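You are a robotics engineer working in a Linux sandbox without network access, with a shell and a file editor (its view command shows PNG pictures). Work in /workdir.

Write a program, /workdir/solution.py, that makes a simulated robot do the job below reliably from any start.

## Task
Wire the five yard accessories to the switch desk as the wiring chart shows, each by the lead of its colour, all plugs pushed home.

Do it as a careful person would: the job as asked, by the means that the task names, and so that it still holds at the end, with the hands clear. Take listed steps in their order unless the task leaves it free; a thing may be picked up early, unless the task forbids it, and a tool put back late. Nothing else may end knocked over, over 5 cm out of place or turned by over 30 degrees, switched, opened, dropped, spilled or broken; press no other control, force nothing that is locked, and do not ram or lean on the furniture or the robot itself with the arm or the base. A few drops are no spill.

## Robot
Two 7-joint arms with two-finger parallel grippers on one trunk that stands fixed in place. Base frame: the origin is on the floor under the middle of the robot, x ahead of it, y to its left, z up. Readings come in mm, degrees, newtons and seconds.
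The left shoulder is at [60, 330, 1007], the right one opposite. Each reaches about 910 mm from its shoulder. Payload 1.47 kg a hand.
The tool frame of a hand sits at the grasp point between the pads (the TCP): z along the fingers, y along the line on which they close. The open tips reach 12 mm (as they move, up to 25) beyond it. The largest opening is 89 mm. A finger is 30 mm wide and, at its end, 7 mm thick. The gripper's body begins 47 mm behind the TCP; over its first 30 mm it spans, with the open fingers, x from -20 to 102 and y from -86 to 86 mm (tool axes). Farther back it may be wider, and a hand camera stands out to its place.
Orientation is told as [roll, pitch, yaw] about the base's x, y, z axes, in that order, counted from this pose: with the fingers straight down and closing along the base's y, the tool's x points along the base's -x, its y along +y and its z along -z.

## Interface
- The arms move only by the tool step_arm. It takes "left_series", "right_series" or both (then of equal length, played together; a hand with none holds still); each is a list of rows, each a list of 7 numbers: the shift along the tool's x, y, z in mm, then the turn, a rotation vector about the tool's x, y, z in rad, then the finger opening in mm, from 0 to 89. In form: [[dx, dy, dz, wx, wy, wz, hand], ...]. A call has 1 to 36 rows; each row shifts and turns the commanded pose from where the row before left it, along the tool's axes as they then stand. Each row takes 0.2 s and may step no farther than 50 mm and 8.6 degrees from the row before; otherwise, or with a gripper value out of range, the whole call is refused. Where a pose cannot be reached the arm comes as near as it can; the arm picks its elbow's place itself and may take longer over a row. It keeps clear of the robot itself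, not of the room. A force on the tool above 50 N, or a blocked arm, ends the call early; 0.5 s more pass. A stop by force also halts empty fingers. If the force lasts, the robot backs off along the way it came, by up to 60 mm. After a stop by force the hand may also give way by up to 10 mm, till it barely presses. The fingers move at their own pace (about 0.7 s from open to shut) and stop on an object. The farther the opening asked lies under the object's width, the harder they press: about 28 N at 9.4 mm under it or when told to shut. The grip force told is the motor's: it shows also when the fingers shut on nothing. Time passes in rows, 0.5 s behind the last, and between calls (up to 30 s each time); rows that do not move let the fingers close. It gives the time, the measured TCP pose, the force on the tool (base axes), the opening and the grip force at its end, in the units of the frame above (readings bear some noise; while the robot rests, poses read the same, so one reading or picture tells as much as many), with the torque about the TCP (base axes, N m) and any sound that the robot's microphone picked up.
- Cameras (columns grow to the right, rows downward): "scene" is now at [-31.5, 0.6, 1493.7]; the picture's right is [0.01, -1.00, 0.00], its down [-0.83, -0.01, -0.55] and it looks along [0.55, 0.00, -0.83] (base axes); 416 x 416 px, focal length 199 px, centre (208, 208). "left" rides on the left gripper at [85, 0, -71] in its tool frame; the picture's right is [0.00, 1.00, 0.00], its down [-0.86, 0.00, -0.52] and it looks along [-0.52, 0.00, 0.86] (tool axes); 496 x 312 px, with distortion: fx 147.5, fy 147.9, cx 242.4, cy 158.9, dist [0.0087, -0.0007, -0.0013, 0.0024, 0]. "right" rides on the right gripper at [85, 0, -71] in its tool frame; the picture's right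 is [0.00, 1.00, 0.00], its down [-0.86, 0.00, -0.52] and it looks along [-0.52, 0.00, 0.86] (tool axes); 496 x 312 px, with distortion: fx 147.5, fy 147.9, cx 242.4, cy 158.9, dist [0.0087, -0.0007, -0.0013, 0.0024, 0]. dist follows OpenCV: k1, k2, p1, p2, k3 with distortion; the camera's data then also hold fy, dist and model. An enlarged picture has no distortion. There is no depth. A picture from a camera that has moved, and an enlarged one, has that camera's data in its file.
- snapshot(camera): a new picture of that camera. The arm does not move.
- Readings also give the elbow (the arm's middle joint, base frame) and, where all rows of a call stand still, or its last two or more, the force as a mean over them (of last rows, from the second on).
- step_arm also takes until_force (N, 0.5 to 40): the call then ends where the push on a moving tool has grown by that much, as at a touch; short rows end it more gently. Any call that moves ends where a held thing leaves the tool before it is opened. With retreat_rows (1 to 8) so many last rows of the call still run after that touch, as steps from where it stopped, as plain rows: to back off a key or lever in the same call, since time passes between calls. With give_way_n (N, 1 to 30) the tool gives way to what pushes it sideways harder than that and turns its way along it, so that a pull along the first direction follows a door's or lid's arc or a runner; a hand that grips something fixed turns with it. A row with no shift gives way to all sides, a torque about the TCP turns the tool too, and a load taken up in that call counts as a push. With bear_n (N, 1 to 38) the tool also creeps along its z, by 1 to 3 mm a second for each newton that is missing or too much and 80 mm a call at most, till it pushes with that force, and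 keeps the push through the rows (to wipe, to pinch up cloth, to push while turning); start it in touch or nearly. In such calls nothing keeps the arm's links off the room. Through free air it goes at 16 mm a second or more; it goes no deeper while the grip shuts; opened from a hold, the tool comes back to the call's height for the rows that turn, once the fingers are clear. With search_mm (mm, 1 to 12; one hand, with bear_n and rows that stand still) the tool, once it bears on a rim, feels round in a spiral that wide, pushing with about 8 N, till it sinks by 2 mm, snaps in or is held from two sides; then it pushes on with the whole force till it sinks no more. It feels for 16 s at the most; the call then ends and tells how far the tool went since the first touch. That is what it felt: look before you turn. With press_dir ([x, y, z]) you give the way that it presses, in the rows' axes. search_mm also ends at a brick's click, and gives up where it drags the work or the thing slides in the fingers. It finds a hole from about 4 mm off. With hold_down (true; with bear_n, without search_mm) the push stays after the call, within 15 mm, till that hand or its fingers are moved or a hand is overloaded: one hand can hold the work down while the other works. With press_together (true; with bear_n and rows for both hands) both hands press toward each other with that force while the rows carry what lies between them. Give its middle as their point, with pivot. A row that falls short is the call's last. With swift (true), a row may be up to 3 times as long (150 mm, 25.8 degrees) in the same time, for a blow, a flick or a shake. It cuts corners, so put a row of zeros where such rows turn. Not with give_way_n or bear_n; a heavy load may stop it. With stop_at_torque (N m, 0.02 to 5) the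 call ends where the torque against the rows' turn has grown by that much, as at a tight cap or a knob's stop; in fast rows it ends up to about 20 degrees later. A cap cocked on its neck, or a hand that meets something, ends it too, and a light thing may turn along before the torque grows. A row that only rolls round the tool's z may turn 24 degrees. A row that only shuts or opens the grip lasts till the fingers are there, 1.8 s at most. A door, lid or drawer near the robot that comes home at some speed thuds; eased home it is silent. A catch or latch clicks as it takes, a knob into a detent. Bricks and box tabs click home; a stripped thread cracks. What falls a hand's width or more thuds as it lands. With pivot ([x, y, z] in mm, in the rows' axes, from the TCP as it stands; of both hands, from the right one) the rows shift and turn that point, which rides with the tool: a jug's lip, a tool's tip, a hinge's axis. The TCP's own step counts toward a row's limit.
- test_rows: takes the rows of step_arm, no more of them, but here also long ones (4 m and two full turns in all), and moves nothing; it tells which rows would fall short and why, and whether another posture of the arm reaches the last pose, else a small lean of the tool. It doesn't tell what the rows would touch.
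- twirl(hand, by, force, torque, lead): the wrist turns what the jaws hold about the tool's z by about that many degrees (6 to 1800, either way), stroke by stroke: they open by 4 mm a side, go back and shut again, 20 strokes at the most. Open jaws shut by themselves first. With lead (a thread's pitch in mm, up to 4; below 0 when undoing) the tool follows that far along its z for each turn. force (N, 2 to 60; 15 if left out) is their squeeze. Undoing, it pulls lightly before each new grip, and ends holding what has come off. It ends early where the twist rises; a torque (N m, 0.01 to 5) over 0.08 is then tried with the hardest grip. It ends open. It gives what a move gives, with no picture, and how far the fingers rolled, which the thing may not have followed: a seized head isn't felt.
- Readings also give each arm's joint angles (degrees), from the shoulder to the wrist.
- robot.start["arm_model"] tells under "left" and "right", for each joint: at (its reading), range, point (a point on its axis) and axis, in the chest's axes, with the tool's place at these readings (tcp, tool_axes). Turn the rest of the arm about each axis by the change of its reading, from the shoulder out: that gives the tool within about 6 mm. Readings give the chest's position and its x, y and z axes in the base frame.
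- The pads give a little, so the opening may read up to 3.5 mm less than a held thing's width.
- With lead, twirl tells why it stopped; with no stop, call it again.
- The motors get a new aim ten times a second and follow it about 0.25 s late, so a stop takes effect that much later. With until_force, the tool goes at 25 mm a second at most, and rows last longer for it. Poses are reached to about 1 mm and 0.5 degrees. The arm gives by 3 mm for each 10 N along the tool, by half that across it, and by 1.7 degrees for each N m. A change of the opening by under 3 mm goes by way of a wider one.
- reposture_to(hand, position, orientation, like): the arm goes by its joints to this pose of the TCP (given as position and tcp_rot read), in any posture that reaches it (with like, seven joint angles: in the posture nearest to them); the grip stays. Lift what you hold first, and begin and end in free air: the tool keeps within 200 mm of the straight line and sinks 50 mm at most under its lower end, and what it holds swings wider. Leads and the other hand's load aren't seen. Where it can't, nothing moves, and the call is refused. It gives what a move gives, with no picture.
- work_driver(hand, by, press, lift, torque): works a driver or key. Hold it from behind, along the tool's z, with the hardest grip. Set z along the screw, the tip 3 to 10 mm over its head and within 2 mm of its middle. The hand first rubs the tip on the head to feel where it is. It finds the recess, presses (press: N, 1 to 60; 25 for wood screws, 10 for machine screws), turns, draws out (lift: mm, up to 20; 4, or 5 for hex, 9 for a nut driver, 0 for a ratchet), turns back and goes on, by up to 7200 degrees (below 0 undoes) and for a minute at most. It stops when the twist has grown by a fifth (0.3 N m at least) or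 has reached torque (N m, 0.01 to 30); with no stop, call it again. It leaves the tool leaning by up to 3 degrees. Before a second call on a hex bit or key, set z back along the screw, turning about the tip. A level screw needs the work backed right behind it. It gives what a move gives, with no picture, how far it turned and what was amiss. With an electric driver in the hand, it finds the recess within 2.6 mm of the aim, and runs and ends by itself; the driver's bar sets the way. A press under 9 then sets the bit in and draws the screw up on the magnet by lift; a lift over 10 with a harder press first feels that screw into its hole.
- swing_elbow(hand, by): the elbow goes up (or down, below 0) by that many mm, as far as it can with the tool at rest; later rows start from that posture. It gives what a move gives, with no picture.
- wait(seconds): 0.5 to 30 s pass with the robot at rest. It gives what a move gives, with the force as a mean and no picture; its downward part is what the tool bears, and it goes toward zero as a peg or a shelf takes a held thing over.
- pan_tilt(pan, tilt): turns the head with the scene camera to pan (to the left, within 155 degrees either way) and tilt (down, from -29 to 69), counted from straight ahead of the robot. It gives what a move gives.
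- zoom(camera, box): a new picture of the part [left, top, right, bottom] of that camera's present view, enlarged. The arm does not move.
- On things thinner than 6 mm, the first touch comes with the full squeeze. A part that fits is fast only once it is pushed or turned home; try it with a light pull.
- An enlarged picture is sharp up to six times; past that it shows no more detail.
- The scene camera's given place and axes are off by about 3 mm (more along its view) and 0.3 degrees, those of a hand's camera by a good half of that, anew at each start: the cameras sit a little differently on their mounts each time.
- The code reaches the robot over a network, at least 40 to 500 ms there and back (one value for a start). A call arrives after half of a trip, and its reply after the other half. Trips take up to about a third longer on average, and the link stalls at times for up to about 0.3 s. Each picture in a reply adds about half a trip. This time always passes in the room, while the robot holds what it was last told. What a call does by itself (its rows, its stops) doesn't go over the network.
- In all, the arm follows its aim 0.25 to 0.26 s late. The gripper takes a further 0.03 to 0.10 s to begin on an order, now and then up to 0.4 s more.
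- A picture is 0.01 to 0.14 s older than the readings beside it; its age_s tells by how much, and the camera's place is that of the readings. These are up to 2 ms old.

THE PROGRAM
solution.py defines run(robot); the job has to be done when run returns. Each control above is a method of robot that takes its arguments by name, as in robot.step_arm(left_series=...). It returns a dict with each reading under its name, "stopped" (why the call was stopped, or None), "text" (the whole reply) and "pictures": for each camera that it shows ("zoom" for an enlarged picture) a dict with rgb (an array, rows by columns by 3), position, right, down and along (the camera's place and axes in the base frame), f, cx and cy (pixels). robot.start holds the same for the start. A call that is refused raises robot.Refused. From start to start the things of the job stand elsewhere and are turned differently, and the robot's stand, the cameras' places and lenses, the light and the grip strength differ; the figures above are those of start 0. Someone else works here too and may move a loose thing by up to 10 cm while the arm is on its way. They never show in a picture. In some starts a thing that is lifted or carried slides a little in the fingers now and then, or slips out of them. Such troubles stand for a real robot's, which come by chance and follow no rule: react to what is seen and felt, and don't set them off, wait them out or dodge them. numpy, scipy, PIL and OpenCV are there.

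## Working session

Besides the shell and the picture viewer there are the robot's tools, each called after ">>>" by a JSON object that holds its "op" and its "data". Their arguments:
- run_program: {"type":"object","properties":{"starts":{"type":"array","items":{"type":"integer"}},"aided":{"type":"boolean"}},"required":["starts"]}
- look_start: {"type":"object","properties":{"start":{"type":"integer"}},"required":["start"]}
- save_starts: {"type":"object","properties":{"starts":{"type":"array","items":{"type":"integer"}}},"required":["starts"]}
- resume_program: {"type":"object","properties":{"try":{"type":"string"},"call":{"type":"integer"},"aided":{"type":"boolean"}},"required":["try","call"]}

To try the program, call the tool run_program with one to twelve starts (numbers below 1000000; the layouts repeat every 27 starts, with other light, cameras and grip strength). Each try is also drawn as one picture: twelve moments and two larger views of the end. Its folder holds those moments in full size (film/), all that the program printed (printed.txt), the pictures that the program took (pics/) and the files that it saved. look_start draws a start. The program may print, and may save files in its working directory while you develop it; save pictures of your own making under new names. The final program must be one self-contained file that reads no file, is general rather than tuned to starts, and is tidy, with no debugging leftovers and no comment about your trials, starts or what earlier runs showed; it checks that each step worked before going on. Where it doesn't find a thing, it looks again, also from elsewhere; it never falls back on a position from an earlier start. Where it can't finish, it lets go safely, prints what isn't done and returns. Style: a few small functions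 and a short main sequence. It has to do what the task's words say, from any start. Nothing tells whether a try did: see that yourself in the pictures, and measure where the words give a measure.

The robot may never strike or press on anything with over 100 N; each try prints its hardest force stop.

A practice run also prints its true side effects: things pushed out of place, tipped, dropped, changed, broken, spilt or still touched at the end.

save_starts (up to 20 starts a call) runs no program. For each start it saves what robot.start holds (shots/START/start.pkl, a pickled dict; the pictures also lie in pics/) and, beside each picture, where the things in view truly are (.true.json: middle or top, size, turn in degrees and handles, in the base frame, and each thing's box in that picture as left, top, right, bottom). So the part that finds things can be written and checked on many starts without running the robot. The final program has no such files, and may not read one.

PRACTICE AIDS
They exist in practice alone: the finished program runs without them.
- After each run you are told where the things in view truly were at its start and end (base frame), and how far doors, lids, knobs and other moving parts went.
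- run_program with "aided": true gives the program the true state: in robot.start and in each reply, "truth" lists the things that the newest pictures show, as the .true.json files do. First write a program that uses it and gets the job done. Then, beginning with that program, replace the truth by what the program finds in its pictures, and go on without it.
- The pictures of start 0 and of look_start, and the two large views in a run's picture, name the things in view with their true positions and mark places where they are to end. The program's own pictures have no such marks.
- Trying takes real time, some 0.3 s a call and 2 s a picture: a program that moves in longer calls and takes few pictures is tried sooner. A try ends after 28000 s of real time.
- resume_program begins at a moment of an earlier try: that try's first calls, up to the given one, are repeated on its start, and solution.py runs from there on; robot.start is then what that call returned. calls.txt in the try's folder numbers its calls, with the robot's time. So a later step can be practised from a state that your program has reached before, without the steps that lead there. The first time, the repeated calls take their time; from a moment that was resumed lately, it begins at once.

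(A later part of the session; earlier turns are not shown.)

```bash
cd /workdir && sed -n 1,420p solution.py
```

```text
"""Wire five accessories to the switch desk as the chart on the wall shows.

Lengths are in mm and angles in degrees. Places are in the bench frame: its origin is on the table
under the desk's middle socket, x runs into the sockets, y to the left and z up.
"""
from collections import Counter, namedtuple
from contextlib import suppress
from functools import lru_cache
from itertools import product

import cv2
import numpy as np
from numpy.linalg import inv, norm
from scipy import ndimage
from scipy.optimize import least_squares, linear_sum_assignment
from scipy.spatial.transform import Rotation

X, Y, Z = np.eye(3)
FINGERS_DOWN = np.diag([-1.0, 1.0, -1.0])
HANDS = ("left", "right")

# The sizes of the things.
DESK_TOP = (44, 105, 792)                               # half depth, half width and rough height over the floor
DESK_HEIGHT, SOCKET_Z, WALL_X = 52, 28, 88
PLUG_HALF, PLUG_RADIUS, BOOT, PIN = 12.5, 6.5, 9, 9.5   # the body, the black sleeve behind it and the pin before it
CABLE = 375
FINGER_REACH, FINGER_HALF = 25, 15                      # a fingertip's reach beyond the TCP, and half its width

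HUES = {"red": 30, "yellow": 82, "green": 172, "blue": 240}
COLOURS = (*HUES, "white")
LIKELY, LIKELY_WHITE, SURE = 0.7, 0.93, 1.0             # how well a picture must match a plug
OPEN, WIDE = 22, 34                                     # the openings round a plug, and round the bend of a cable
HOVER = 70                                              # the height from which a hand looks at a plug

SHOULDERS = {"left": np.array([60, 330, 1007]), "right": np.array([60, -330, 1007])}

# The views from which the sockets are surveyed: the hand best used, y, yaw, tilt and roll.
SURVEY = (("left", 180, 0, 30, 0), ("left", 50, -25, 30, 25), ("left", 0, 25, 30, -30),
          ("right", -215, -15, 30, 0), ("right", -170, -45, 30, 0), ("right", -150, -30, 22, -25))

Posture = namedtuple("Posture", "hand place yaw joints")    # how an arm waits, in the robot's frame
View = namedtuple("View", "rgb pose f centre")
Plug = namedtuple("Plug", "colour place yaw score covered", defaults=(0, False))
Grip = namedtuple("Grip", "posture hold end")       # the hand's pose in the plug's frame, and that frame at the goal
Seat = namedtuple("Seat", "plug grip")


class Trouble(Exception):
    """A step did not work."""


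# ---------------------------------------------------------------- geometry

def frame(position, rotation=np.eye(3)):
    return np.vstack([np.column_stack([rotation, position]), [0, 0, 0, 1]])


def turned(yaw=0, tilt=0, roll=0):
    """Tilt points the fingers forward; roll leans the wrist to the right."""
    return Rotation.from_euler("ZXY", [yaw, roll, -tilt], degrees=True).as_matrix()


def heading(yaw):
    return turned(yaw)[:, 0]


def yaw_of(direction):
    return np.degrees(np.arctan2(direction[1], direction[0]))


def shifted(pose, by):
    return frame(by) @ pose


def nudge(six):
    """The pose with this shift and rotation vector."""
    return frame(six[:3], Rotation.from_rotvec(six[3:], degrees=True).as_matrix())


def grid(xs, ys, zs):
    return np.stack(np.meshgrid(xs, ys, zs, indexing="ij"), -1).squeeze().astype(float)


def span(middle, half, step=1.0):
    return middle + np.arange(-half, half + step / 2, step)


def project(view, points):
    local = (points - view.pose[:3, 3]) @ view.pose[:3, :3]
    return view.centre + view.f * local[..., :2] / local[..., 2:]


def sample(view, points):
    """The logarithm of the colours that a view shows at a grid of points."""
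    pixels = project(view, points).astype(np.float32)
    rgb = cv2.remap(view.rgb, pixels, None, cv2.INTER_CUBIC, borderMode=cv2.BORDER_REPLICATE)
    return np.log(rgb.astype(np.float32) + 8)


def hue_share(contrast, hue, strong):
    """From 0 to 1, how strongly a colour contrast leans toward a hue."""
    red, green, blue = np.moveaxis(contrast, -1, 0)
    chroma = ((red - green) / 2 ** 0.5 + 1j * (red + green - 2 * blue) / 6 ** 0.5) * np.exp(-1j * np.radians(hue))
    return np.clip((chroma.real - 1.2 * abs(chroma.imag)) / strong - 0.2, 0, 1).astype(np.float32)


def colour_maps(image, strong=0.35):
    """How much of each lead colour, and of black, an image in mm shows against its prevailing and its local tone."""
    grey = image.mean(-1, keepdims=True)
    ground = sum(ndimage.median_filter(part[::4, ::4], (11, 11, 1)) for part in (grey, image - grey))
    overall, local = image - np.median(ground, (0, 1)), image - cv2.resize(ground, image.shape[1::-1])
    maps = {colour: np.minimum(hue_share(overall, hue, strong), hue_share(local, hue, strong))
            for colour, hue in HUES.items()}
    plain = np.clip(1 - 1.5 * sum(maps.values()), 0, 1)
    light = cv2.morphologyEx(cv2.blur(image.max(-1), (3, 3)), cv2.MORPH_TOPHAT, np.ones((21, 21), np.uint8))
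    dark = cv2.morphologyEx(image.max(-1), cv2.MORPH_BLACKHAT, np.ones((13, 13), np.uint8))
    maps["white"] = plain * np.clip(np.maximum(local.mean(-1), np.minimum(light - 0.1, 0.08)) / 0.15, -0.3, 1)
    depth = np.clip((np.minimum(-local.max(-1), dark + 0.1) - 0.2) / 0.6, 0, 1)
    maps["black"] = depth * np.maximum(plain, maps["yellow"])       # warm light turns black to brown
    return maps


def rows_between(start, end, gap, step, turn):
    """Rows for step_arm that lead straight from one pose to another."""
    shift = (inv(start) @ end)[:3, 3]
    twist = Rotation.from_matrix(start[:3, :3].T @ end[:3, :3]).as_rotvec()
    count = int(max(norm(shift) / step, np.degrees(norm(twist)) / turn)) + 1
    return [[*map(float, Rotation.from_rotvec(-twist * i / count).apply(shift) / count),
             *map(float, twist / count), float(gap)] for i in range(count)]


# ---------------------------------------------------------------- the robot

class Rig:
    """The robot, with its poses and pictures told in the bench frame."""

    def __init__(self, robot):
        self.robot, self.state = robot, robot.start
        self.bench = np.eye(4)
        self.postures = [folded(hand) for hand in HANDS]
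        self.gap = dict.fromkeys(HANDS, 89)
        self.tugged = False         # whether seated plugs may have been pulled at since they were last inspected
        self.mount_error = dict.fromkeys(HANDS + ("scene",), np.eye(4))
        self.wide = {name: self.view(picture, name) for name, picture in robot.start["pictures"].items()}
        self.mount = {hand: inv(self.pose(hand)) @ self.wide[hand].pose for hand in HANDS}

    def call(self, control, **arguments):
        try:
            self.state = {**self.state, **getattr(self.robot, control)(**arguments)}
        except self.robot.Refused as refusal:
            raise Trouble(f"{control} was refused: {refusal}") from refusal
        self.tugged |= "pop" in self.state["text"]
        return self.state

    def pose(self, hand):
        rotation = Rotation.from_euler("xyz", self.state[hand + "_tcp_rot"], degrees=True).as_matrix()
        return inv(self.bench) @ frame(self.state[hand + "_position"], rotation @ FINGERS_DOWN)

    def opening(self, hand):
        return self.state[hand + "_finger_gap"]

    def rows(self, hand, poses, step, turn=8):
        poses = [self.pose(hand), *poses]
        return [row for a, b in zip(poses, poses[1:]) for row in rows_between(a, b, self.gap[hand], step, turn)]

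    def reaches(self, hand, poses):
        reply = self.call("test_rows", **{hand + "_series": self.rows(hand, poses, 200, 45)})
        return "every row is in reach" in reply["text"]

    def step(self, hand, rows, **options):
        """Play some rows; True if they were stopped early."""
        return bool(self.call("step_arm", **{hand + "_series": rows}, **options)["stopped"])

    def feel(self, hand, pose, force, step=2):
        """Creep toward a pose; True if the hand met something on the way."""
        return self.step(hand, self.rows(hand, [pose], step)[:36], until_force=force)

    def move(self, hand, *poses, step=40, within=20):
        rows = self.rows(hand, poses, step)
        for first in range(0, len(rows), 36):
            if self.step(hand, rows[first:first + 36]):
                raise Trouble(f"the {hand} arm was stopped: {self.state['stopped']}")
        if norm(self.pose(hand)[:3, 3] - poses[-1][:3, 3]) > within:
            raise Trouble(f"the {hand} arm fell short of its aim")

    def settle(self, hand, pose, within):
        """Take up what the arm has stayed short of a pose."""
        for _ in range(5):
            error = pose[:3, 3] - self.pose(hand)[:3, 3]
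            if norm(error) > within:
                self.move(hand, shifted(pose, -0.3 * error))

    def grip(self, hand, gap):
        self.gap[hand] = gap
        self.step(hand, [[0, 0, 0, 0, 0, 0, gap]] * 2)

    def view(self, picture, camera):
        axes = np.column_stack([picture[name] for name in ("right", "down", "along")])
        pose = inv(self.bench) @ frame(picture["position"], axes) @ self.mount_error[camera]
        return View(np.ascontiguousarray(picture["rgb"]), pose, picture["f"], np.array([picture["cx"], picture["cy"]]))

    def look(self, camera, point, half_width):
        """An enlarged picture that shows about half_width to either side of the point."""
        wide = self.wide[camera]
        pose = self.pose(camera) @ self.mount[camera] if camera in HANDS else inv(self.bench) @ wide.pose
        size = np.array(wide.rgb.shape[1::-1])
        half = size / 2 * min(1, 2 * wide.f * half_width / (size[0] * (inv(pose) @ [*point, 1])[2]))
        middle = np.clip(project(wide._replace(pose=pose), point), half, size - half)
        box = [int(round(edge)) for edge in (*(middle - half), *(middle + half))]
        return self.view(self.call("zoom", camera=camera, box=box)["pictures"]["zoom"], camera)


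def folded(hand):
    """The posture with the hand beside its shoulder, clear of the room wherever the robot stands."""
    side = np.sign(SHOULDERS[hand][1])
    return Posture(hand, np.array([130, 470 * side, 1090]), 45 * side, (12, -79, -22, 137, -25, 118, -140))


def working_postures(bench):
    """The right arm waits pointing at the table's right front; its wrist's stop takes a posture on either side."""
    way = yaw_of((bench @ [-300, -480, 0, 1])[:3] - SHOULDERS["right"])
    place = SHOULDERS["right"] + 500 * heading(way)
    return [folded("left"), *(Posture("right", place, way + twist, (way, 4, 0, 105, 0, 70, wrist))
                              for twist, wrist in ((-35, -145), (80, 100)))]


def strangeness(rig, posture):
    """How far the arm's joints are from a posture."""
    return abs(np.subtract(posture.joints, rig.state[posture.hand + "_joint angles"])).max()


def nearest_posture(rig, hand):
    return min((each for each in rig.postures if each.hand == hand), key=lambda each: strangeness(rig, each))


def park(rig, posture):
    """Take an arm to its waiting place, and there into this posture, from which it drifts as it works."""
    now = nearest_posture(rig, posture.hand)
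    waiting = inv(rig.bench) @ frame(now.place, turned(now.yaw) @ FINGERS_DOWN)
    if norm(waiting - rig.pose(now.hand)) > 30:
        rig.move(now.hand, waiting, within=np.inf)
    for rise in (0, 10, 20):
        if strangeness(rig, posture) > 12:
            with suppress(Trouble):
                rig.call("reposture_to", hand=posture.hand, position=(posture.place + rise * Z).tolist(),
                         orientation=[0, 0, float(posture.yaw)], like=list(map(float, posture.joints)))
                return


def view_from(rig, hand, pose, point, half_width):
    """Look at a point with this hand, or else the other, at a pose. Gives the hand and the view, or nothing."""
    for posture in sorted(rig.postures, key=lambda each: each.hand != hand):
        park(rig, posture)
        if rig.reaches(posture.hand, [pose]):
            rig.move(posture.hand, pose)
            view = rig.look(posture.hand, point, half_width)
            park(rig, posture)
            return [(posture.hand, view)]
    return []


# ---------------------------------------------------------------- desk, sockets and chart

def find_desk(view):
    """The bench frame, roughly, from the desk's green top; None if that is not in the view."""
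    depth, width, height = DESK_TOP
    points = grid(span(500, 500, 4), span(0, 800, 4), height)
    red, green, blue = np.moveaxis(sample(view, points), -1, 0)
    mask = (green - red > np.median(green - red) + 0.13) & (green - blue > np.median(green - blue) - 0.1)
    fits = []
    for yaw in np.arange(-90, 90, 1.5):
        local = abs(grid(span(0, 160, 4), span(0, 160, 4), 0) @ turned(yaw))
        outside = np.maximum(local[..., 0] - depth, local[..., 1] - width)
        inner, rim = np.clip(0.5 - outside / 4, 0, 1), np.clip(1 - abs(outside - 12) / 12, 0, 1)
        score = cv2.filter2D(mask.astype(np.float32), -1, inner / inner.sum() - rim / rim.sum())
        fits.append((score.max(), yaw, np.unravel_index(score.argmax(), score.shape)))
    score, yaw, cell = max(fits)
    if score < 0.5:
        return None
    yaw += 180 * (heading(yaw) @ points[cell] < 0)
    return frame(points[cell] - depth * heading(yaw) - DESK_HEIGHT * Z, turned(yaw))


def find_rings(view, around):
    """Picture places of the sockets near y = around: the spots on the face with round symmetry."""
    points = grid(0, span(around, 130, 0.25), span(SOCKET_Z, 22, 0.25))
    grey = cv2.GaussianBlur(np.exp(sample(view, points).mean(-1)), (0, 0), 1.5)
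    radius = norm(grid(span(0, 6, 0.25), span(0, 6, 0.25), 0), axis=-1)
    bands = [np.clip(1 - abs(radius - middle) / 0.4, 0, 1) for middle in np.arange(2, 5.7, 0.4)]
    disc = sum(bands)
    mean, square = (cv2.filter2D(image, -1, disc / disc.sum()) for image in (grey, grey ** 2))
    round_part = sum((cv2.filter2D(grey, -1, band / band.sum()) - mean) ** 2 * band.sum() for band in bands)
    score = round_part / disc.sum() / (square - mean ** 2 + (0.04 * mean) ** 2)
    pixels = project(view, points[(score == ndimage.maximum_filter(score, 61)) & (score > 0.7)])
    return [pixel for pixel in pixels if min(*pixel, *(view.rgb.shape[1::-1] - pixel)) > 15]


def fit_sockets(sightings):
    """Fit the bench frame and the errors of the hand cameras' mounts to sightings (hand, view, pixel).

    Gives the frame's correction, the mount errors, the sockets' y and the worst misfit.
    """
    def parts(p):
        return nudge([p[0], 0, p[1], 0, 0, p[2]]), {"left": nudge(p[3:9]), "right": nudge(p[9:15])}

    def on_face(p):
        bench, errors = parts(p)
        for hand, view, pixel in sightings:
            camera = inv(bench) @ view.pose @ errors[hand]
            ray = camera[:3, :3] @ [*(pixel - view.centre) / view.f, 1]
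            yield (camera[:3, 3] - ray * camera[0, 3] / ray[0])[1:]

    def misfit(p, which, trust):
        y, z = np.transpose(list(on_face(p)))
        usual_error = np.tile([2, 2, 2, 0.2, 0.2, 0.2], 2)
        return np.r_[y - ndimage.mean(y, which, which), z - SOCKET_Z, trust * p[3:] / usual_error]

    fit = least_squares(misfit, np.zeros(15), args=(np.arange(len(sightings)), 10), loss="soft_l1")
    sightings = [sighting for sighting, (_, z) in zip(sightings, on_face(fit.x)) if abs(z - SOCKET_Z) < 5]
    for _ in range(2):
        y = np.array(list(on_face(fit.x)))[:, 0]
        which = np.searchsorted(np.sort(y)[:-1][np.diff(np.sort(y)) > 12], y)
        fit = least_squares(misfit, fit.x, args=(which, 0.6), loss="soft_l1")
    y = np.array(list(on_face(fit.x)))[:, 0]
    return *parts(fit.x), ndimage.median(y, which, np.unique(which)), abs(fit.fun).max()


def label_grid(y, margin=0):
    half_width, half_height = (8, 6.2) if abs(y) < DESK_TOP[1] else (18, 5.3)
    return grid(0, span(y, half_width + margin, 0.25), span(SOCKET_Z + 16.4, half_height + margin, 0.25))


def label_of(views, y):
    """The number or name printed over a socket, from the view that shows it largest."""
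    def area(view):
        corners = project(view, label_grid(y)[[0, 0, -1, -1], [0, -1, -1, 0]]).astype(np.float32)
        return cv2.contourArea(corners) * (corners.min() > 0 and (corners < view.rgb.shape[1::-1]).all())

    return cv2.GaussianBlur(sample(max(views, key=area), label_grid(y)).mean(-1), (0, 0), 1.3)


def align_scene(rig, labels):
    """Correct the scene camera's mount, so that it shows the labels where the hands' cameras did."""
    view = rig.look("scene", [0, np.mean(list(labels)), SOCKET_Z], 300)
    match = np.mean([cv2.matchTemplate(sample(view, label_grid(y, 30)).mean(-1), label, cv2.TM_CCOEFF_NORMED)
                     for y, label in labels.items()], 0)
    error = grid(0, span(0, 30, 0.25), span(0, 30, 0.25)).reshape(-1, 3)[match.argmax()]
    if match.max() > 0.35:
        rig.mount_error["scene"] = rig.mount_error["scene"] @ frame(-error @ view.pose[:3, :3] * [1, 1, 0])


def find_bars(view):
    """The left and right end of each coloured line of the chart that the view shows."""
    points = grid(WALL_X, span(0, 500), span(350, 250))
    bars = {}
    maps = colour_maps(sample(view, points))
    for colour in HUES:
        solid = ndimage.binary_opening(maps[colour] > 0.4, np.ones((60, 2)))
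        labels, count = ndimage.label(solid)
        for cells in (points[labels == i + 1] for i in range(count)):
            length, thickness = np.ptp(cells[:, 1:], axis=0)
            if 180 < length < 250 and thickness < 25:
                bars[colour] = [cells.mean(0) + side * length / 2 * Y for side in (1, -1)]
    return bars


def read_chart(view, labels):
    """The two sockets of each colour, left one first; the lead without a coloured line gets those left over."""
    def likeness(middle, half_width, label):
        crops = (grid(WALL_X, span(middle[1], half_width, step), span(middle[2], 18, step))
                 for step in np.arange(0.45, 0.6, 0.02))
        return max(cv2.matchTemplate(sample(view, crop).mean(-1), label, cv2.TM_CCOEFF_NORMED).max() for crop in crops)

    bars = find_bars(view)
    if len(bars) < len(HUES):
        raise Trouble("the chart's lines were not all seen")
    wiring = {colour: [] for colour in COLOURS}
    for end, (offset, half_width) in enumerate(((19 * Y + 7 * Z, 24), (-58 * Y + 7 * Z, 50))):
        sockets = [y for y in labels if (abs(y) > DESK_TOP[1]) == end]
        table = np.array([[likeness(bars[colour][end] + offset, half_width, labels[y]) for y in sockets]
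                          for colour in HUES])
        rows, chosen = linear_sum_assignment(-table)
        if table[rows, chosen].min() < 0.6:
            raise Trouble("the chart's words match no label")
        for colour, index in zip(COLOURS, [*chosen, *np.setdiff1d(range(len(sockets)), chosen)]):
            wiring[colour].append(sockets[index])
    return {colour: sorted(ys, reverse=True) for colour, ys in wiring.items()}


def locate_bench(rig, pans):
    """Set the bench frame roughly from the scene camera, and turn the head toward the work."""
    def turn_head(pan):
        rig.call("pan_tilt", pan=float(pan), tilt=50)
        rig.wide["scene"] = rig.view(rig.call("snapshot", camera="scene")["pictures"]["scene"], "scene")
        return rig.wide["scene"]

    rig.bench = np.eye(4)
    for pan in pans:
        bench = find_desk(turn_head(pan))
        if bench is not None:
            turn_head(yaw_of(bench @ [-100, -100, 0, 1]))
            rig.bench, rig.postures = bench, working_postures(bench)
            return
    raise Trouble("the switch desk was not found")


def survey(rig, distance):
    """Look along the sockets with both hands; refine the bench frame and the cameras. Gives each socket's label."""
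    views = []
    for hand, y, *angles in SURVEY:
        target, pose = np.array([0, y, SOCKET_Z + 5]), frame([0, 0, 0], turned(*angles) @ FINGERS_DOWN)
        pose = shifted(pose, target - (pose @ rig.mount[hand] @ [0, 0, distance, 1])[:3])
        views += [(*seen, y) for seen in view_from(rig, hand, pose, target, 0.54 * distance)]
    sightings = [(hand, view, pixel) for hand, view, y in views for pixel in find_rings(view, y)]
    if len(sightings) < 10:
        raise Trouble("too few sockets were seen")
    correction, errors, ys, misfit = fit_sockets(sightings)
    middle = ys[abs(ys).argmin()]
    correction = correction @ frame(middle * Y)
    if sorted(Counter(abs(ys - middle) < DESK_TOP[1]).values()) != [len(COLOURS)] * 2 or misfit > 3:
```

```bash
cd /workdir && sed -n 420,780p solution.py
```

```text
    if sorted(Counter(abs(ys - middle) < DESK_TOP[1]).values()) != [len(COLOURS)] * 2 or misfit > 3:
        raise Trouble("the sockets were not all seen")
    rig.bench = rig.bench @ correction
    rig.mount_error.update({hand: rig.mount_error[hand] @ errors[hand] for hand in HANDS})
    views = [view._replace(pose=inv(correction) @ view.pose @ errors[hand]) for hand, view, _ in views]
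    return {y: label_of(views, y) for y in ys - middle}


def find_wiring(rig):
    """Find the desk, its sockets and the chart, and read which sockets each colour joins."""
    for distance, pans in ((205, (0, 35, -35)), (240, (15, -15, 50)), (220, (-15, 25, -50))):
        try:
            clear_hands(rig)
            locate_bench(rig, pans)
            labels = survey(rig, distance)
            align_scene(rig, labels)
            bars = find_bars(rig.look("scene", [WALL_X, 0, 300], 450))
            if bars:
                return read_chart(rig.look("scene", np.mean(list(bars.values()), (0, 1)) - 30 * Y, 250), labels)
        except Trouble as trouble:
            print(f"Looking again: {trouble}.")
    raise Trouble("the wiring could not be read")


# ---------------------------------------------------------------- plugs and cables

def part_kernel(yaw, slope, back, front, radius):
    """Answers to a round part that lies along yaw and is seen from a slant: its outline less its sides."""
    cells = grid(span(0, 44), span(0, 44), 0)
    local = [(cells - height * slope) @ turned(yaw) for height in (-0.8 * radius, 0, 0.8 * radius)]
    along = np.min([abs(p[..., 0] - (back + front) / 2) - (front - back) / 2 for p in local], 0)
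    across = np.min([abs(p[..., 1]) - radius * share for p, share in zip(local, (0.9, 1, 0.9))], 0)
    outside = np.maximum(along, across)
    inner = np.clip(0.5 - outside, 0, 1)
    rim = np.clip(1 - abs(outside - 3) / 3, 0, 1) * (along < (6 if radius == PLUG_RADIUS else 0))
    return inner / inner.sum() - rim / rim.sum()


def find_plugs(view, points, colours, yaws):
    """The plugs of these colours on a level grid of points, best first."""
    maps = colour_maps(sample(view, points))
    sight = points.mean((0, 1)) - view.pose[:3, 3]
    slope = sight * [1, 1, 0] / -sight[2]
    best = {colour: np.zeros((2, *points.shape[:2])) for colour in colours}
    disc = cv2.getStructuringElement(cv2.MORPH_ELLIPSE, (9, 9))
    solid = {colour: (2 * cv2.morphologyEx(layer, cv2.MORPH_OPEN, disc) + layer) / 3 for colour, layer in maps.items()}
    for yaw in yaws:
        body = part_kernel(yaw, slope, -PLUG_HALF, PLUG_HALF, PLUG_RADIUS)
        cable = part_kernel(yaw, slope, -40, -PLUG_HALF - BOOT - 2, 2)
        boot = cv2.filter2D(maps["black"], -1, part_kernel(yaw, slope, -PLUG_HALF - BOOT, -PLUG_HALF - 1, 2.8))
        for colour, (top, top_yaw) in best.items():
            score = cv2.filter2D(solid[colour], -1, body) + 0.25 * cv2.filter2D(maps[colour], -1, cable) + 0.6 * boot
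            top_yaw[score > top], top[:] = yaw, np.maximum(top, score)
    plugs = [Plug(colour, points[cell], top_yaw[cell], top[cell]) for colour, (top, top_yaw) in best.items()
             for cell in zip(*np.nonzero((top == ndimage.maximum_filter(top, 21)) & (top > 0.3)))]
    return sorted(plugs, key=lambda plug: -plug.score)


def tail(plug):
    """Where the cable leaves a plug."""
    return plug.place - (PLUG_HALF + BOOT) * heading(plug.yaw)


def value_at(layer, points, places):
    """The values of a map over a level grid of points at some places."""
    cells = np.moveaxis((places - points[0, 0])[..., :2], -1, 0)
    return ndimage.map_coordinates(layer, cells, order=1)


def cable_maps(view, points):
    """The thin lines of each colour on a level grid of points. In glare a white cable shows by its shade alone."""
    image = sample(view, points)
    maps = colour_maps(image, strong=0.14)
    smooth = cv2.GaussianBlur(image, (0, 0), 0.7)
    ground = cv2.resize(ndimage.median_filter(smooth[::2, ::2], (7, 7, 1)), image.shape[1::-1])
    red, _, blue = np.moveaxis(smooth, -1, 0)
    light, shade = (cv2.morphologyEx(blue, kind, np.ones((7, 7), np.uint8))
                    for kind in (cv2.MORPH_TOPHAT, cv2.MORPH_BLACKHAT))
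    pale = ((smooth - ground).min(-1) > -0.05) & (blue > red - 0.5)
    glare = (ground[..., 2] > np.log(255)) & (sum(maps[colour] for colour in HUES) < 0.3)
    maps["white"] = np.clip(np.maximum(np.minimum(light, blue - ground[..., 2]) * pale, shade * glare) / 0.1, 0, 1)
    return {colour: maps[colour] * (1 - cv2.blur(maps[colour], (15, 15))) for colour in COLOURS}


def trace_cable(layer, points, first, second=None, step=5):
    """The course of a plug's cable, to the second if that is given: the smooth line that runs most on the layer."""
    bends = np.radians([-24, -15, -8, -3, 0, 3, 8, 15, 24])
    paths, angles, scores = tail(first)[None, None], np.radians([first.yaw + 180]), np.zeros(1)
    for left in range(CABLE - step, -1, -step):
        parents = np.repeat(np.arange(len(paths)), len(bends))
        bend = np.tile(bends, len(paths))
        angles = angles[parents] + bend
        tips = paths[parents, -1] + step * np.column_stack([np.cos(angles), np.sin(angles), 0 * angles])
        too_far = np.maximum(0, norm(tips - tail(second), axis=1) - left - 15) if second else 0
        scores = scores[parents] + value_at(layer, points, tips) - 3 * bend ** 2 - 0.05 * too_far
        order = np.argsort(-scores)
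        states = np.column_stack([tips[order, :2] / 2, angles[order] * 6]).round()
        keep = order[np.sort(np.unique(states, axis=0, return_index=True)[1])[:600]]
        paths = np.concatenate([paths[parents[keep]], tips[keep, None]], 1)
        angles, scores = angles[keep], scores[keep]
    return paths[0] * [1, 1, 0]


def seated_plug(colour, y):
    return Plug(colour, np.array([-PLUG_HALF, y, SOCKET_Z]), 0)


def loose_plugs(view, points, colours, yaws, seated):
    """The plugs on the table in a view, without the seated ones that are seen against it."""
    eye = view.pose[:3, 3]

    def covers(other, plug):
        sight = (plug.place - eye) / norm(plug.place - eye)
        return other.colour == plug.colour and norm(np.cross(sight, other.place - eye)) < 12

    return [plug for plug in find_plugs(view, points, colours, yaws)
            if plug.place[0] < -4 and not any(covers(seat.plug, plug) for seat in seated.values())]


def scene_views(rig):
    """Views of the table's halves, each with the y of its middle and its half width."""
    return [(rig.look("scene", [-140, y, 0], half + 50), y, half) for y, half in ((100, 210), (-330, 230))]


def hand_views(rig):
    """Views of the table from over it, for plugs that the scene camera misses."""
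    views = []
    for hand, y, yaw in (("left", 170, 0), ("left", 10, 0), ("right", -150, -45), ("right", -330, -45)):
        pose = frame([-150, y, 210], turned(yaw) @ FINGERS_DOWN)
        views += [(view, y, 180) for _, view in view_from(rig, hand, pose, [-140, y, 0], 300)]
    return views


def list_moves(views, wiring, seated):
    """The loose plugs that the views (view, y, half width) show, each with the y of the socket that it belongs in."""
    free = {colour: [y for y in ys if y not in seated] for colour, ys in wiring.items()}
    colours = [colour for colour in COLOURS if free[colour]]
    found = [plug for view, y, half in views
             for plug in loose_plugs(view, grid(span(-150, 180), span(y, half + 30), PLUG_RADIUS), colours,
                                     range(-180, 180, 10), seated)
             if abs(plug.place[1] - y) < half and plug.score > (LIKELY if plug.colour in HUES else LIKELY_WHITE)]
    moves = []
    for colour in colours:
        plugs = []
        for plug in sorted(found, key=lambda plug: -plug.score):
            if plug.colour == colour and all(norm(plug.place - other.place) > 12 for other in plugs):
                plugs.append(plug)
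        plugs = plugs[:len(free[colour])]
        leftward = np.cross(Z, sum((heading(plug.yaw) for plug in plugs), X / 2))
        plugs.sort(key=lambda plug: -plug.place @ leftward)
        if len(plugs) == 1:
            free[colour].sort(key=lambda y: abs(y - plugs[0].place[1]))
        moves += zip(plugs, free[colour])
    return moves


def follow_cable(rig, plugs):
    """The course of the cable of one plug or two, as a hand sees it from above, or else the scene camera."""
    middle = np.mean([plug.place - 120 * heading(plug.yaw) for plug in plugs], 0).clip(max=[-130, 220, 0])
    views = (view for yaw in (0, -45) for _, view in
             view_from(rig, "left", frame(middle + 230 * Z, turned(yaw) @ FINGERS_DOWN), middle, 330))
    view = next(views, None) or rig.look("scene", middle, 330)
    points = grid(span(-180, 200), span(middle[1], 330), 2)
    return trace_cable(cable_maps(view, points)[plugs[0].colour], points, *plugs)


def known_ends(moves, seated):
    """The plugs of each lead, loose or seated, whose places are known."""
    plugs = [plug for plug, _ in moves] + [seat.plug for seat in seated.values()]
    return {colour: [plug for plug in plugs if plug.colour == colour] for colour in COLOURS}


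def other_leads(rig, colour, ends):
    """Points along the cables and plugs of all leads but one."""
    points = grid(span(-180, 200), span(-100, 430), 2)
    maps = cable_maps(rig.look("scene", [-150, -100, 0], 430), points)
    courses = [[*trace_cable(maps[other], points, *plugs), *(plug.place * [1, 1, 0] for plug in plugs)]
               for other, plugs in ends.items() if plugs and other != colour]
    return np.vstack([np.empty((0, 3)), *courses])


def hidden_plugs(rig, wiring, moves, seated):
    """Moves for the plugs that no view shows: each is sought where the cable from its other end runs out."""
    for colour, plugs in known_ends(moves, seated).items():
        if len(plugs) == 1:
            course = follow_cable(rig, plugs)
            yaw = yaw_of(course[-1] - course[-5])
            place = course[-1] + (PLUG_HALF + BOOT) * heading(yaw) + PLUG_RADIUS * Z
            if place[0] < -20:
                yield Plug(colour, place, yaw), max(set(wiring[colour]) - {*seated, *(y for _, y in moves)})


def scan_table(rig, wiring, seated, in_doubt):
    """The moves still to make, from the scene camera and, in doubt, from the hands' cameras as well."""
    views = scene_views(rig)
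    moves = list_moves(views, wiring, seated)
    if in_doubt or sum(plug.score > SURE for plug, _ in moves) + len(seated) < 2 * len(wiring):
        views += hand_views(rig)
        moves = list_moves(views, wiring, seated)
        moves += list(hidden_plugs(rig, wiring, moves, seated))
    return moves


def is_covered(view, points, plug):
    """Whether another cable lies on a plug: a part of its top then does not show its colour."""
    image = sample(view, points + 4 * Z)
    if plug.colour in HUES:
        foreign = colour_maps(image, strong=0.14)[plug.colour] < 0.1
    else:
        foreign = sum(map(colour_maps(image).get, HUES)) > 0.6
    top = plug.place + grid(span(-1, 11), span(0, 3.5), 0) @ turned(plug.yaw).T
    return value_at(foreign.astype(float), points, top).mean() > 0.14


def sight_plug(rig, hand, plug, pose, seated):
    """The plug near where it is expected, or None. The hand looks from over a pose and, in doubt, from beside it."""
    points = grid(span(plug.place[0], 70), span(plug.place[1], 70), plug.place[2])
    near = []
    for side in (0, 25, -25):
        rig.move(hand, shifted(pose, HOVER * Z) @ frame(side * Y), within=20 + abs(side))
        view = rig.look(hand, plug.place, 110)
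        found = loose_plugs(view, points, [plug.colour], span(plug.yaw, 30, 3), seated)
        near += [seen._replace(covered=is_covered(view, points, seen))
                 for seen in found if norm(seen.place - plug.place) < 22 and seen.score > 0.5]
        if any(seen.score > SURE for seen in near):
            break
    return max(near, key=lambda seen: seen.score, default=None)


# ---------------------------------------------------------------- the order of the work

def likely_course(first, second):
    """Points in the table's plane along two plugs and the bow that their cable will about take."""
    t = np.linspace(0, 1, 60)[:, None]
    for bow in range(300, 0, -10):
        a, d = tail(first), tail(second)
        b, c = a - bow * heading(first.yaw), d - bow * heading(second.yaw)
        course = ((1 - t) ** 3 * a + 3 * t * (1 - t) * ((1 - t) * b + t * c) + t ** 3 * d)[:, :2]
        if norm(np.diff(course, axis=0), axis=1).sum() < CABLE:
            break
    return np.vstack([first.place[:2], course, second.place[:2]]).astype(np.float32)


def next_move(moves, wiring, tries):
    """The first move of the order in which seated plugs and their cables cover the loose plugs least."""
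    loose = {y: plug for plug, y in moves}

    @lru_cache(None)
    def course(colour, still_loose):
        return likely_course(*(loose[y] if y in still_loose else seated_plug(colour, y) for y in wiring[colour]))

    def cost(y, left):
        plug, total = loose[y], 20 * (tries[y] // 4) * (len(left) == len(loose))
        spot = (plug.place - 6 * heading(plug.yaw))[:2]
        for colour, ys in wiring.items():
            open_ends = left.intersection(ys)
            total += 20 * sum(spot[0] > -70 and abs(spot[1] - socket) < 26 for socket in set(ys) - open_ends)
            if len(open_ends) == 2:
                if colour == plug.colour:
                    other, = open_ends - {y}
                    crossing = np.sign(y - other) * (loose[other].place[1] - y) > -20
                    total += abs(plug.place[1] - y) / 100 + 3 * crossing
                continue
            cable = course(colour, open_ends)
            if colour == plug.colour:
                cable = cable[30:] if y == ys[0] else cable[:-30]
            else:
                total += 3 * (cv2.pointPolygonTest(cable, tuple(spot), False) > 0) + 0.5 * len(open_ends)
            total += np.interp(norm(cable - spot, axis=1).min(), (6, 18, 34), (20, 10, 0))
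        return total

    @lru_cache(None)
    def best(left):
        return min(((cost(y, left) + best(left - {y})[0] - 1e-5 * y * len(left), y) for y in left), default=(0, None))

    y = best(frozenset(loose))[1]
    return loose[y], y


def lead_in_the_way(moves, wiring):
    """The colour of a loose lead that lies left of both its sockets, where other leads will be wired over it."""
    for colour, ys in wiring.items():
        plugs = [plug for plug, _ in moves if plug.colour == colour]
        others = [y for plug, y in moves if plug.colour != colour]
        if len(plugs) == 2 and min(plug.place[1] for plug in plugs) > ys[0] + 40 and max(others, default=-1e3) > ys[0]:
            return colour
    return None



# ---------------------------------------------------------------- handling

def plug_frame(plug):
    return frame(plug.place, turned(plug.yaw))


def rolled(angle):
    return nudge([0, 0, 0, angle, 0, 0])


def hold_for(tilt):
    """The hand's pose in a plug's frame: the plug's nose stands out, and the fingertips pass over cables."""
    cos, sin = np.cos(np.radians(tilt)), np.sin(np.radians(tilt))
    tip_height = max(5, FINGER_HALF * sin + 1)
    place = [7 - FINGER_HALF * cos - FINGER_REACH * sin, 0, tip_height + FINGER_REACH * cos - PLUG_RADIUS]
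    return frame(place, turned(0, tilt) @ FINGERS_DOWN)


def above(pose):
    """A pose from which the hand can travel without meeting the accessories."""
    return shifted(pose, [-40, 0, 150])


def lifted(pose):
    return shifted(pose, [-12, 0, 45])


def before(pose):
    return shifted(pose, [-45, 0, 25])


def choose_grip(rig, plug, goal, turn):
    """A grip with which the whole move is in reach, with the hand turned so on the plug; None if there is none."""
    def strain(posture):
        shoulder = inv(rig.bench) @ [*SHOULDERS[posture.hand], 1]
        return max(norm(end.place - shoulder[:3]) for end in (plug, goal)) + strangeness(rig, posture) / 100

    rolls = (0, -15, -30) if goal.place[2] == SOCKET_Z else (0,)
    for roll, posture, tilt in product(rolls, sorted(rig.postures, key=strain), (8, 14, 20)):
        park(rig, posture)
        hold = rolled(0.4 * roll) @ frame(0 * Z, turned(turn)) @ hold_for(tilt)
        grip = Grip(posture, hold, plug_frame(goal) @ rolled(0.6 * roll))
        start, end = plug_frame(plug) @ hold, grip.end @ hold
        hovers = [plug_frame(plug) @ frame([5, side, HOVER], turned(side)) @ hold for side in (-8, 8)]
        if rig.reaches(posture.hand, [above(start), *hovers, start, lifted(start), before(end), shifted(end, 12 * X),
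                                      shifted(end, [5, 0, HOVER]), above(end)]):
            return grip
    return None


def check_hold(rig, hand, thing):
    least, most = {"plug": (11, 15), "cable": (1, 4.6)}[thing]
    if not least < rig.opening(hand) < most:
        raise Trouble(f"no single {thing} is between the fingers")


def close_on_plug(rig, hand, pose):
    """Bring the open fingers down on both sides of a plug, and shut them."""
    for height in (11, 0):
        if not rig.feel(hand, shifted(pose, height * Z), 5, step=4):
            rig.settle(hand, shifted(pose, height * Z), 1.2)
        elif rig.pose(hand)[2, 3] > pose[2, 3] + 3:
            raise Trouble("the fingers did not get down beside the plug")
    rig.grip(hand, 0)
    check_hold(rig, hand, "plug")


def hover_over(rig, hand, plug, hold, seated):
    """Bring the hand over a plug, and give the plug as the hand's camera shows it."""
    rig.gap[hand] = OPEN
    rig.move(hand, above(plug_frame(plug) @ hold))
```

```bash
cd /workdir && sed -n 780,1100p solution.py
```

```text
    rig.move(hand, above(plug_frame(plug) @ hold))
    for _ in range(3):
        guess, plug = plug, sight_plug(rig, hand, plug, plug_frame(plug) @ hold, seated)
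        if plug is None:
            raise Trouble(f"the {guess.colour} plug was not found where it had been seen")
        if norm(plug.place - guess.place) < 10 and abs(plug.yaw - guess.yaw) < 13:
            break
    return plug


def pick_plug(rig, hand, plug, hold):
    """Take a plug. Gives the hold as it has come out."""
    target = plug_frame(plug) @ hold
    close_on_plug(rig, hand, target)
    return hold @ frame((inv(target) @ rig.pose(hand))[:3, 3] * [1, 0, 1])


def push(rig, hand):
    """Push along the socket till it resists; True if the plug was heard to snap in."""
    rig.feel(hand, shifted(rig.pose(hand), 25 * X), 17)
    return "snap" in rig.state["text"]


def feel_for_hole(rig, hand):
    """Feel round for the socket with a pin that has met its rim; True if the plug was heard to snap in."""
    rig.step(hand, [[0] * 7] * 3, bear_n=16, search_mm=6, press_dir=rig.pose(hand)[0, :3].tolist())
    return "snap" in rig.state["text"]


def grip_anew(rig, hand, home):
    """Let a plug that has jammed part of the way in lie straight in its socket, and push it on from a square grip."""
    if rig.pose(hand)[0, 3] < home[0, 3] - PIN / 2:
        return False
    rig.grip(hand, OPEN)
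    rig.move(hand, shifted(home, -4 * X), step=5)
    rig.settle(hand, shifted(home, -4 * X), 1)
    rig.grip(hand, 0)
    check_hold(rig, hand, "plug")
    return push(rig, hand)


def push_home(rig, hand, aim, home):
    """Push the held plug into its socket till it snaps in, and then once more."""
    rig.move(hand, shifted(aim, -17 * X), step=15)
    rig.settle(hand, shifted(aim, -14 * X), 0.9)
    check_hold(rig, hand, "plug")
    if not (any(way(rig, hand) for way in (push, push, feel_for_hole, push)) or grip_anew(rig, hand, home)):
        raise Trouble("the plug did not snap in")
    push(rig, hand)


def release(rig, hand):
    """Open the fingers and draw them off along their own line."""
    rig.grip(hand, OPEN)
    rig.move(hand, rig.pose(hand) @ frame(-45 * Z), step=15)


def lay_down(rig, hand, pose):
    """Lower what the hand holds onto the table and let go."""
    rig.move(hand, shifted(pose, 25 * Z), step=20)
    rig.feel(hand, pose, 3, step=3)
    release(rig, hand)


def standing_out(rig, seat):
    """How far a plug stands out of its socket, as the hand sees it from above; infinite if it is not there."""
    seen = sight_plug(rig, seat.grip.posture.hand, seat.plug, seat.grip.end @ seat.grip.hold, {})
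    out, aside, _ = seat.plug.place - seen.place if seen else np.full(3, np.inf)
    return out if abs(aside) < 6 and out < PIN + 4 else np.inf


def is_home(rig, seat, tugged=False):
    """Look whether a plug is in its socket, and push it home if it stands out or may have been pulled at."""
    hand, out = seat.grip.posture.hand, standing_out(rig, seat)
    if out < np.inf and (out > 0.5 or tugged):
        with suppress(Trouble):
            close_on_plug(rig, hand, shifted(seat.grip.end @ seat.grip.hold, -max(out, 0) * X))
            push(rig, hand)
            push(rig, hand)
        release(rig, hand)
        out = standing_out(rig, seat)
    return out < 2.5


def stopovers(plug, y):
    """Places, nearer and straighter, for a plug that no grip takes to its socket; each with the hand's turn on it."""
    place = np.array([-120, (plug.place[1] + y) / 2, PLUG_RADIUS])
    for yaw, turn in product((np.clip(plug.yaw, -20, 20), plug.yaw - np.clip(plug.yaw, -60, 60)), (0, 180)):
        yield plug._replace(place=place, yaw=yaw), turn


def plan_grip(rig, plug, y):
    """A grip that takes a plug to its socket, or else to a place from where that can be done."""
    for goal, turn in [(seated_plug(plug.colour, y), 0), *stopovers(plug, y)]:
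        grip = choose_grip(rig, plug, goal, turn)
        if grip:
            return grip
    raise Trouble(f"the {plug.colour} plug is out of reach")


def carry_plug(rig, plug, y, grip, seated):
    """Take a loose plug to where the grip ends; push it home if that is its socket, and else lay it down."""
    hand = grip.posture.hand
    aim = grip.end @ pick_plug(rig, hand, plug, grip.hold)
    rig.move(hand, lifted(rig.pose(hand)), before(aim), step=20)
    if grip.end[2, 3] < SOCKET_Z:
        lay_down(rig, hand, aim)
        return
    push_home(rig, hand, aim, grip.end @ grip.hold)
    release(rig, hand)
    seated[y] = Seat(seated_plug(plug.colour, y), grip)
    if not is_home(rig, seated[y]):
        del seated[y]
        raise Trouble(f"the {plug.colour} plug did not stay in its socket")


def pinch_cable(rig, hand, colour, piece, pose, gap):
    """Find a piece of cable with the hand's camera and take it by its middle, where the pose has the fingers."""
    rig.gap[hand] = gap
    rig.move(hand, shifted(pose, 110 * Z))
    middle = piece[len(piece) // 2]
    points = grid(span(middle[0], 90), span(middle[1], 90), 2)
    view = rig.look(hand, middle, 130)
    shifts = grid(span(0, 16), span(0, 16), 0).reshape(-1, 1, 3)
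    layer = cv2.GaussianBlur(cable_maps(view, points)[colour], (0, 0), 1)
    match = value_at(layer, points, piece + shifts).mean(1)
    if match.max() < 0.15:
        raise Trouble(f"the {colour} cable was not found where it had been seen")
    pose = shifted(pose, shifts[match.argmax(), 0])
    rig.move(hand, shifted(pose, 18 * Z), step=25)
    rig.settle(hand, shifted(pose, 18 * Z), 1.5)
    for narrower in (11, 0):        # a cable sags beyond the table's edge, where the narrowed fingers can follow it
        rig.feel(hand, shifted(pose, -7 * Z), 3, step=3)
        rig.grip(hand, narrower)
    check_hold(rig, hand, "cable")


def pinch_pose(course, index):
    """The right hand's pose with its fingertips on the table on both sides of a cable."""
    yaw = yaw_of(course[index + 2] - course[index - 2]) % 180 - 180
    return frame(course[index - 4:index + 5].mean(0) + FINGER_REACH * Z, turned(yaw) @ FINGERS_DOWN)


def freest_spot(course, others, choice, liking, gap):
    """Of a choice of indices, one near that liked at which the fingers can take a cable without meeting the others."""
    def cost(index):
        pose = pinch_pose(course, index)
        local = abs((others - pose[:3, 3]) @ pose[:3, :3])
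        room = np.maximum(local[:, 0] - FINGER_HALF, local[:, 1] - gap / 2 - 7).min(initial=99)
        return 5 * max(0, 5 - room) + abs(index - liking)

    return min(choice, key=cost)


def drag_clear(rig, plug, ends):
    """Draw a plug that the fingers do not get at onto open table, by its cable."""
    others, course = other_leads(rig, plug.colour, ends), follow_cable(rig, [plug])
    index = freest_spot(course, others, range(9, 30), 9, OPEN)
    anchors = [tail(end) for end in ends[plug.colour] if end.place[2] == SOCKET_Z]

    def merit(end):
        trailing = end + (5 * index + PLUG_HALF + BOOT) * heading(yaw_of(plug.place - end))
        room = norm(others - trailing, axis=1).min(initial=40)
        margins = [end[0] + 250, -60 - trailing[0], *(CABLE - 5 * index - 70 - norm(end - at) for at in anchors)]
        return room + 2 * np.minimum(0, margins).sum() - norm(end - course[index]) / 20

    end = max((course[index] - far * heading(yaw) for far, yaw in product((45, 70, 95), range(-90, 91, 15))), key=merit)
    start = Plug(plug.colour, course[index], yaw_of(course[index - 2] - course[index + 2]))
    goal = start._replace(place=end, yaw=yaw_of(plug.place - end))
    grip = choose_grip(rig, start, goal, 0) or choose_grip(rig, start, goal, 180)
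    if not grip:
        raise Trouble(f"the {plug.colour} cable is out of reach")
    hand = grip.posture.hand
    rig.move(hand, above(plug_frame(start) @ grip.hold))
    pinch_cable(rig, hand, plug.colour, course[index - 9:index + 10], plug_frame(start) @ grip.hold, OPEN)
    rig.tugged = True
    rig.move(hand, shifted(rig.pose(hand), 6 * Z))
    rig.feel(hand, shifted(grip.end @ grip.hold, 8 * Z), 2.5, step=3)
    release(rig, hand)


def laying_path(landing, yaw, tilt, hanging):
    """Poses that set the hanging plugs down at the landing and draw the cable out behind them."""
    def pose(back, height, share):
        tips = frame(landing - back * heading(yaw) + height * Z, turned(yaw - 90, share * tilt) @ FINGERS_DOWN)
        return tips @ frame(-FINGER_REACH * Z)

    arc = [pose(0.85 * hanging * np.sin(a), 0.9 * hanging * np.cos(a) + 12, 0.5 + 0.5 * np.cos(a))
           for a in np.radians(range(15, 91, 15))]
    return [pose(0, hanging + 30, 1), *arc]


def choose_laying(rig, way_up, hanging, clear_y):
    """A laying path to the right of clear_y that the right arm reaches, as it will the plugs laid there."""
    landings = ((-125, 45), (-160, 55), (-110, 20), (-200, 70), (-235, 85))
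    for margin, tilt, (x, yaw) in product((60, 35, 10), (15, 30), landings):
        landing = np.array([x, clear_y - margin, 0])
        way_down = laying_path(landing, yaw, tilt, hanging)
        regrasp = frame(landing + 100 * Z, turned(-45, 8) @ FINGERS_DOWN)
        if rig.reaches("right", [*way_up, *way_down, regrasp]):
            return way_down
    raise Trouble("there is no place for the lead within reach")


def set_aside(rig, colour, ends, last_socket, attempt):
    """Carry a whole lead by the bend of its cable to the free table right of the others."""
    hand, plugs = "right", ends[colour]
    others, course = other_leads(rig, colour, ends), follow_cable(rig, plugs)
    park(rig, rig.postures[1])
    middle = len(course) // 2
    index = freest_spot(course, others, range(middle - 11, middle + 12), middle + (11, 0, 4, -6)[attempt % 4], WIDE)
    hanging = 5 * max(index, len(course) - 1 - index) + PLUG_HALF
    grasp, toward = pinch_pose(course, index), np.mean([plug.place for plug in plugs], 0) * [1, 1, 0] - course[index]
    way_in = frame([-170, -100, 200], turned(-70) @ FINGERS_DOWN)
    way_up = [shifted(grasp, 0.1 * toward + 100 * Z), shifted(grasp, 0.4 * toward + (hanging + 30) * Z)]
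    clear_y = others[others[:, 0] > -190, 1].min(initial=last_socket)
    way_down = choose_laying(rig, [way_in, grasp, *way_up], hanging, clear_y)
    rig.move(hand, way_in)
    pinch_cable(rig, hand, colour, course[index - 9:index + 10], grasp, WIDE)
    rig.move(hand, *way_up, step=15)
    rig.move(hand, way_down[0], step=15)
    rig.call("wait", seconds=1)
    check_hold(rig, hand, "cable")
    rig.move(hand, *way_down[1:], step=10)
    release(rig, hand)


def put_down(rig, hand):
    """Lower what the hand still holds onto the open table."""
    pose = rig.pose(hand)
    if rig.opening(hand) > 1 and pose[2, 3] > FINGER_REACH + 12:
        place = np.clip(pose[:3, 3], [-240, -450, 0], [-80, 200, 500])
        rig.move(hand, frame(place, pose[:3, :3]), step=10)
        lay_down(rig, hand, frame([*place[:2], FINGER_REACH + 5], pose[:3, :3]))


def clear_hands(rig):
    """Let go of whatever is still held, and take both arms to their waiting places."""
    for hand in HANDS:
        with suppress(Trouble):
            if rig.gap[hand] == 0:
                put_down(rig, hand)
        with suppress(Trouble):
            if rig.gap[hand] == 0:
                release(rig, hand)
            if rig.pose(hand)[2, 3] < 190:
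                rig.move(hand, shifted(rig.pose(hand), [-40, 0, 200 - rig.pose(hand)[2, 3]]))
        with suppress(Trouble):
            park(rig, nearest_posture(rig, hand))


# ---------------------------------------------------------------- the job

def wire_plug(rig, plug, y, ends, seated, attempt):
    """Wire a loose plug; but at every third attempt, and at first where a cable lies on it, only draw it clear."""
    if attempt % 3:
        grip = plan_grip(rig, plug, y)
        plug = hover_over(rig, grip.posture.hand, plug, grip.hold, seated)
        if attempt > 4 or not plug.covered:
            carry_plug(rig, plug, y, grip, seated)
            return
        clear_hands(rig)
    drag_clear(rig, plug, ends)


def wire_loose_plugs(rig, wiring, seated):
    """Seat one plug after another, looking at the table anew before each."""
    tries, in_doubt = Counter(), False
    for _ in range(24):
        moves = scan_table(rig, wiring, seated, in_doubt) if len(seated) < 2 * len(wiring) else []
        if not moves:
            return
        lead = lead_in_the_way(moves, wiring) if tries["aside"] < 4 else None
        plug, y = (None, "aside") if lead else next_move(moves, wiring, tries)
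        tries[y] += 1
        try:
            if lead:
                set_aside(rig, lead, known_ends(moves, seated), min(map(min, wiring.values())), tries[y])
            else:
                wire_plug(rig, plug, y, known_ends(moves, seated), seated, tries[y])
            in_doubt = False
        except Trouble as trouble:
            print(f"Trying again: {trouble}.")
            in_doubt = True
        clear_hands(rig)
        if rig.tugged:
            inspect(rig, seated)


def inspect(rig, seated):
    """Look at every seated plug again, and strike off those that have come out."""
    tugged, rig.tugged = rig.tugged, False
    for posture in rig.postures:
        ys = sorted(y for y, seat in seated.items() if seat.grip.posture is posture)
        if ys:
            park(rig, posture)
            rig.move(posture.hand, above(seated[ys[0]].grip.end @ seated[ys[0]].grip.hold))
        for y in ys:
            if not is_home(rig, seated[y], tugged):
                del seated[y]
        clear_hands(rig)


def run(robot):
    rig, wiring, seated = Rig(robot), {}, {}
    for _ in range(3):
        try:
            wiring = wiring or find_wiring(rig)
            wire_loose_plugs(rig, wiring, seated)
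            inspect(rig, seated)
            if len(seated) == 2 * len(wiring) and not rig.tugged:
                break
        except Trouble as trouble:
            print(f"Trying again: {trouble}.")
            clear_hands(rig)
    undone = [colour for colour in COLOURS if not wiring or any(y not in seated for y in wiring[colour])]
    print(f"Not wired: {', '.join(undone)}." if undone else "All five leads are wired and pushed home.")
```

```bash
cd /workdir && cat dev/build.sh && tail -n 8 src/c_leads.py | cat -A | tail -n 8; head -n 4 src/d_work.py | cat -A
```

```text
cd /workdir
if [ "$1" = final ]; then cat src/a_base.py src/b_desk.py src/c_leads.py src/d_work.py | grep -v '# DBG' > solution.py
else cat src/a_base.py src/b_desk.py src/c_leads.py src/d_work.py dev/dbg.py > solution.py; fi
python3 -m pyflakes solution.py 2>/dev/null | head; python3 -c "import ast;ast.parse(open('solution.py').read())"; wc -l solution.py
    """The colour of a loose lead that lies left of both its sockets, where other leads will be wired over it."""$
    for colour, ys in wiring.items():$
        plugs = [plug for plug, _ in moves if plug.colour == colour]$
        others = [y for plug, y in moves if plug.colour != colour]$
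        if len(plugs) == 2 and min(plug.place[1] for plug in plugs) > ys[0] + 40 and max(others, default=-1e3) > ys[0]:$
            return colour$
    return None$
$
$
$
# ---------------------------------------------------------------- handling$
$
```

```bash
cd /workdir && python3 - <<'E'
p='src/c_leads.py'
s=open(p).read().rstrip('\n')+'\n'
open(p,'w').write(s)
E
bash dev/build.sh final; grep -n -B4 -- "- handling" solution.py; python3 - <<'E'
import re
s=open('/workdir/solution.py').read()
print(len(re.findall(r'\n\n\n\n',s)))
import ast
t=ast.parse(s)
names={n.id for n in ast.walk(t) if isinstance(n,ast.Name) and isinstance(n.ctx,ast.Load)}|{n.attr for n in ast.walk(t) if isinstance(n,ast.Attribute)}
for n in t.body:
    if isinstance(n,(ast.FunctionDef,ast.ClassDef)) and n.name not in names: print('unused',n.name)
    if isinstance(n,ast.Assign):
        for x in ast.walk(n.targets[0]):
            if isinstance(x,ast.Name) and x.id not in names: print('unused',x.id)
import builtins
defined={n.id for n in ast.walk(t) if isinstance(n,ast.Name) and isinstance(n.ctx,ast.Store)}|{n.name for n in ast.walk(t) if isinstance(n,(ast.FunctionDef,ast.ClassDef))}|{a.arg for a in ast.walk(t) if isinstance(a,ast.arg)}|{(a.asname or a.name) for n in ast.walk(t) if isinstance(n,(ast.Import,ast.ImportFrom)) for a in n.names}|{n.name for n in ast.walk(t) if isinstance(n,ast.ExceptHandler)}
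print({n.id for n in ast.walk(t) if isinstance(n,ast.Name)}-defined-set(dir(builtins)))
E
cp solution.py dev/final_v6.py
```

```text
1095 solution.py
705-            return colour
706-    return None
707-
708-
709:# ---------------------------------------------------------------- handling
0
unused run
set()
```

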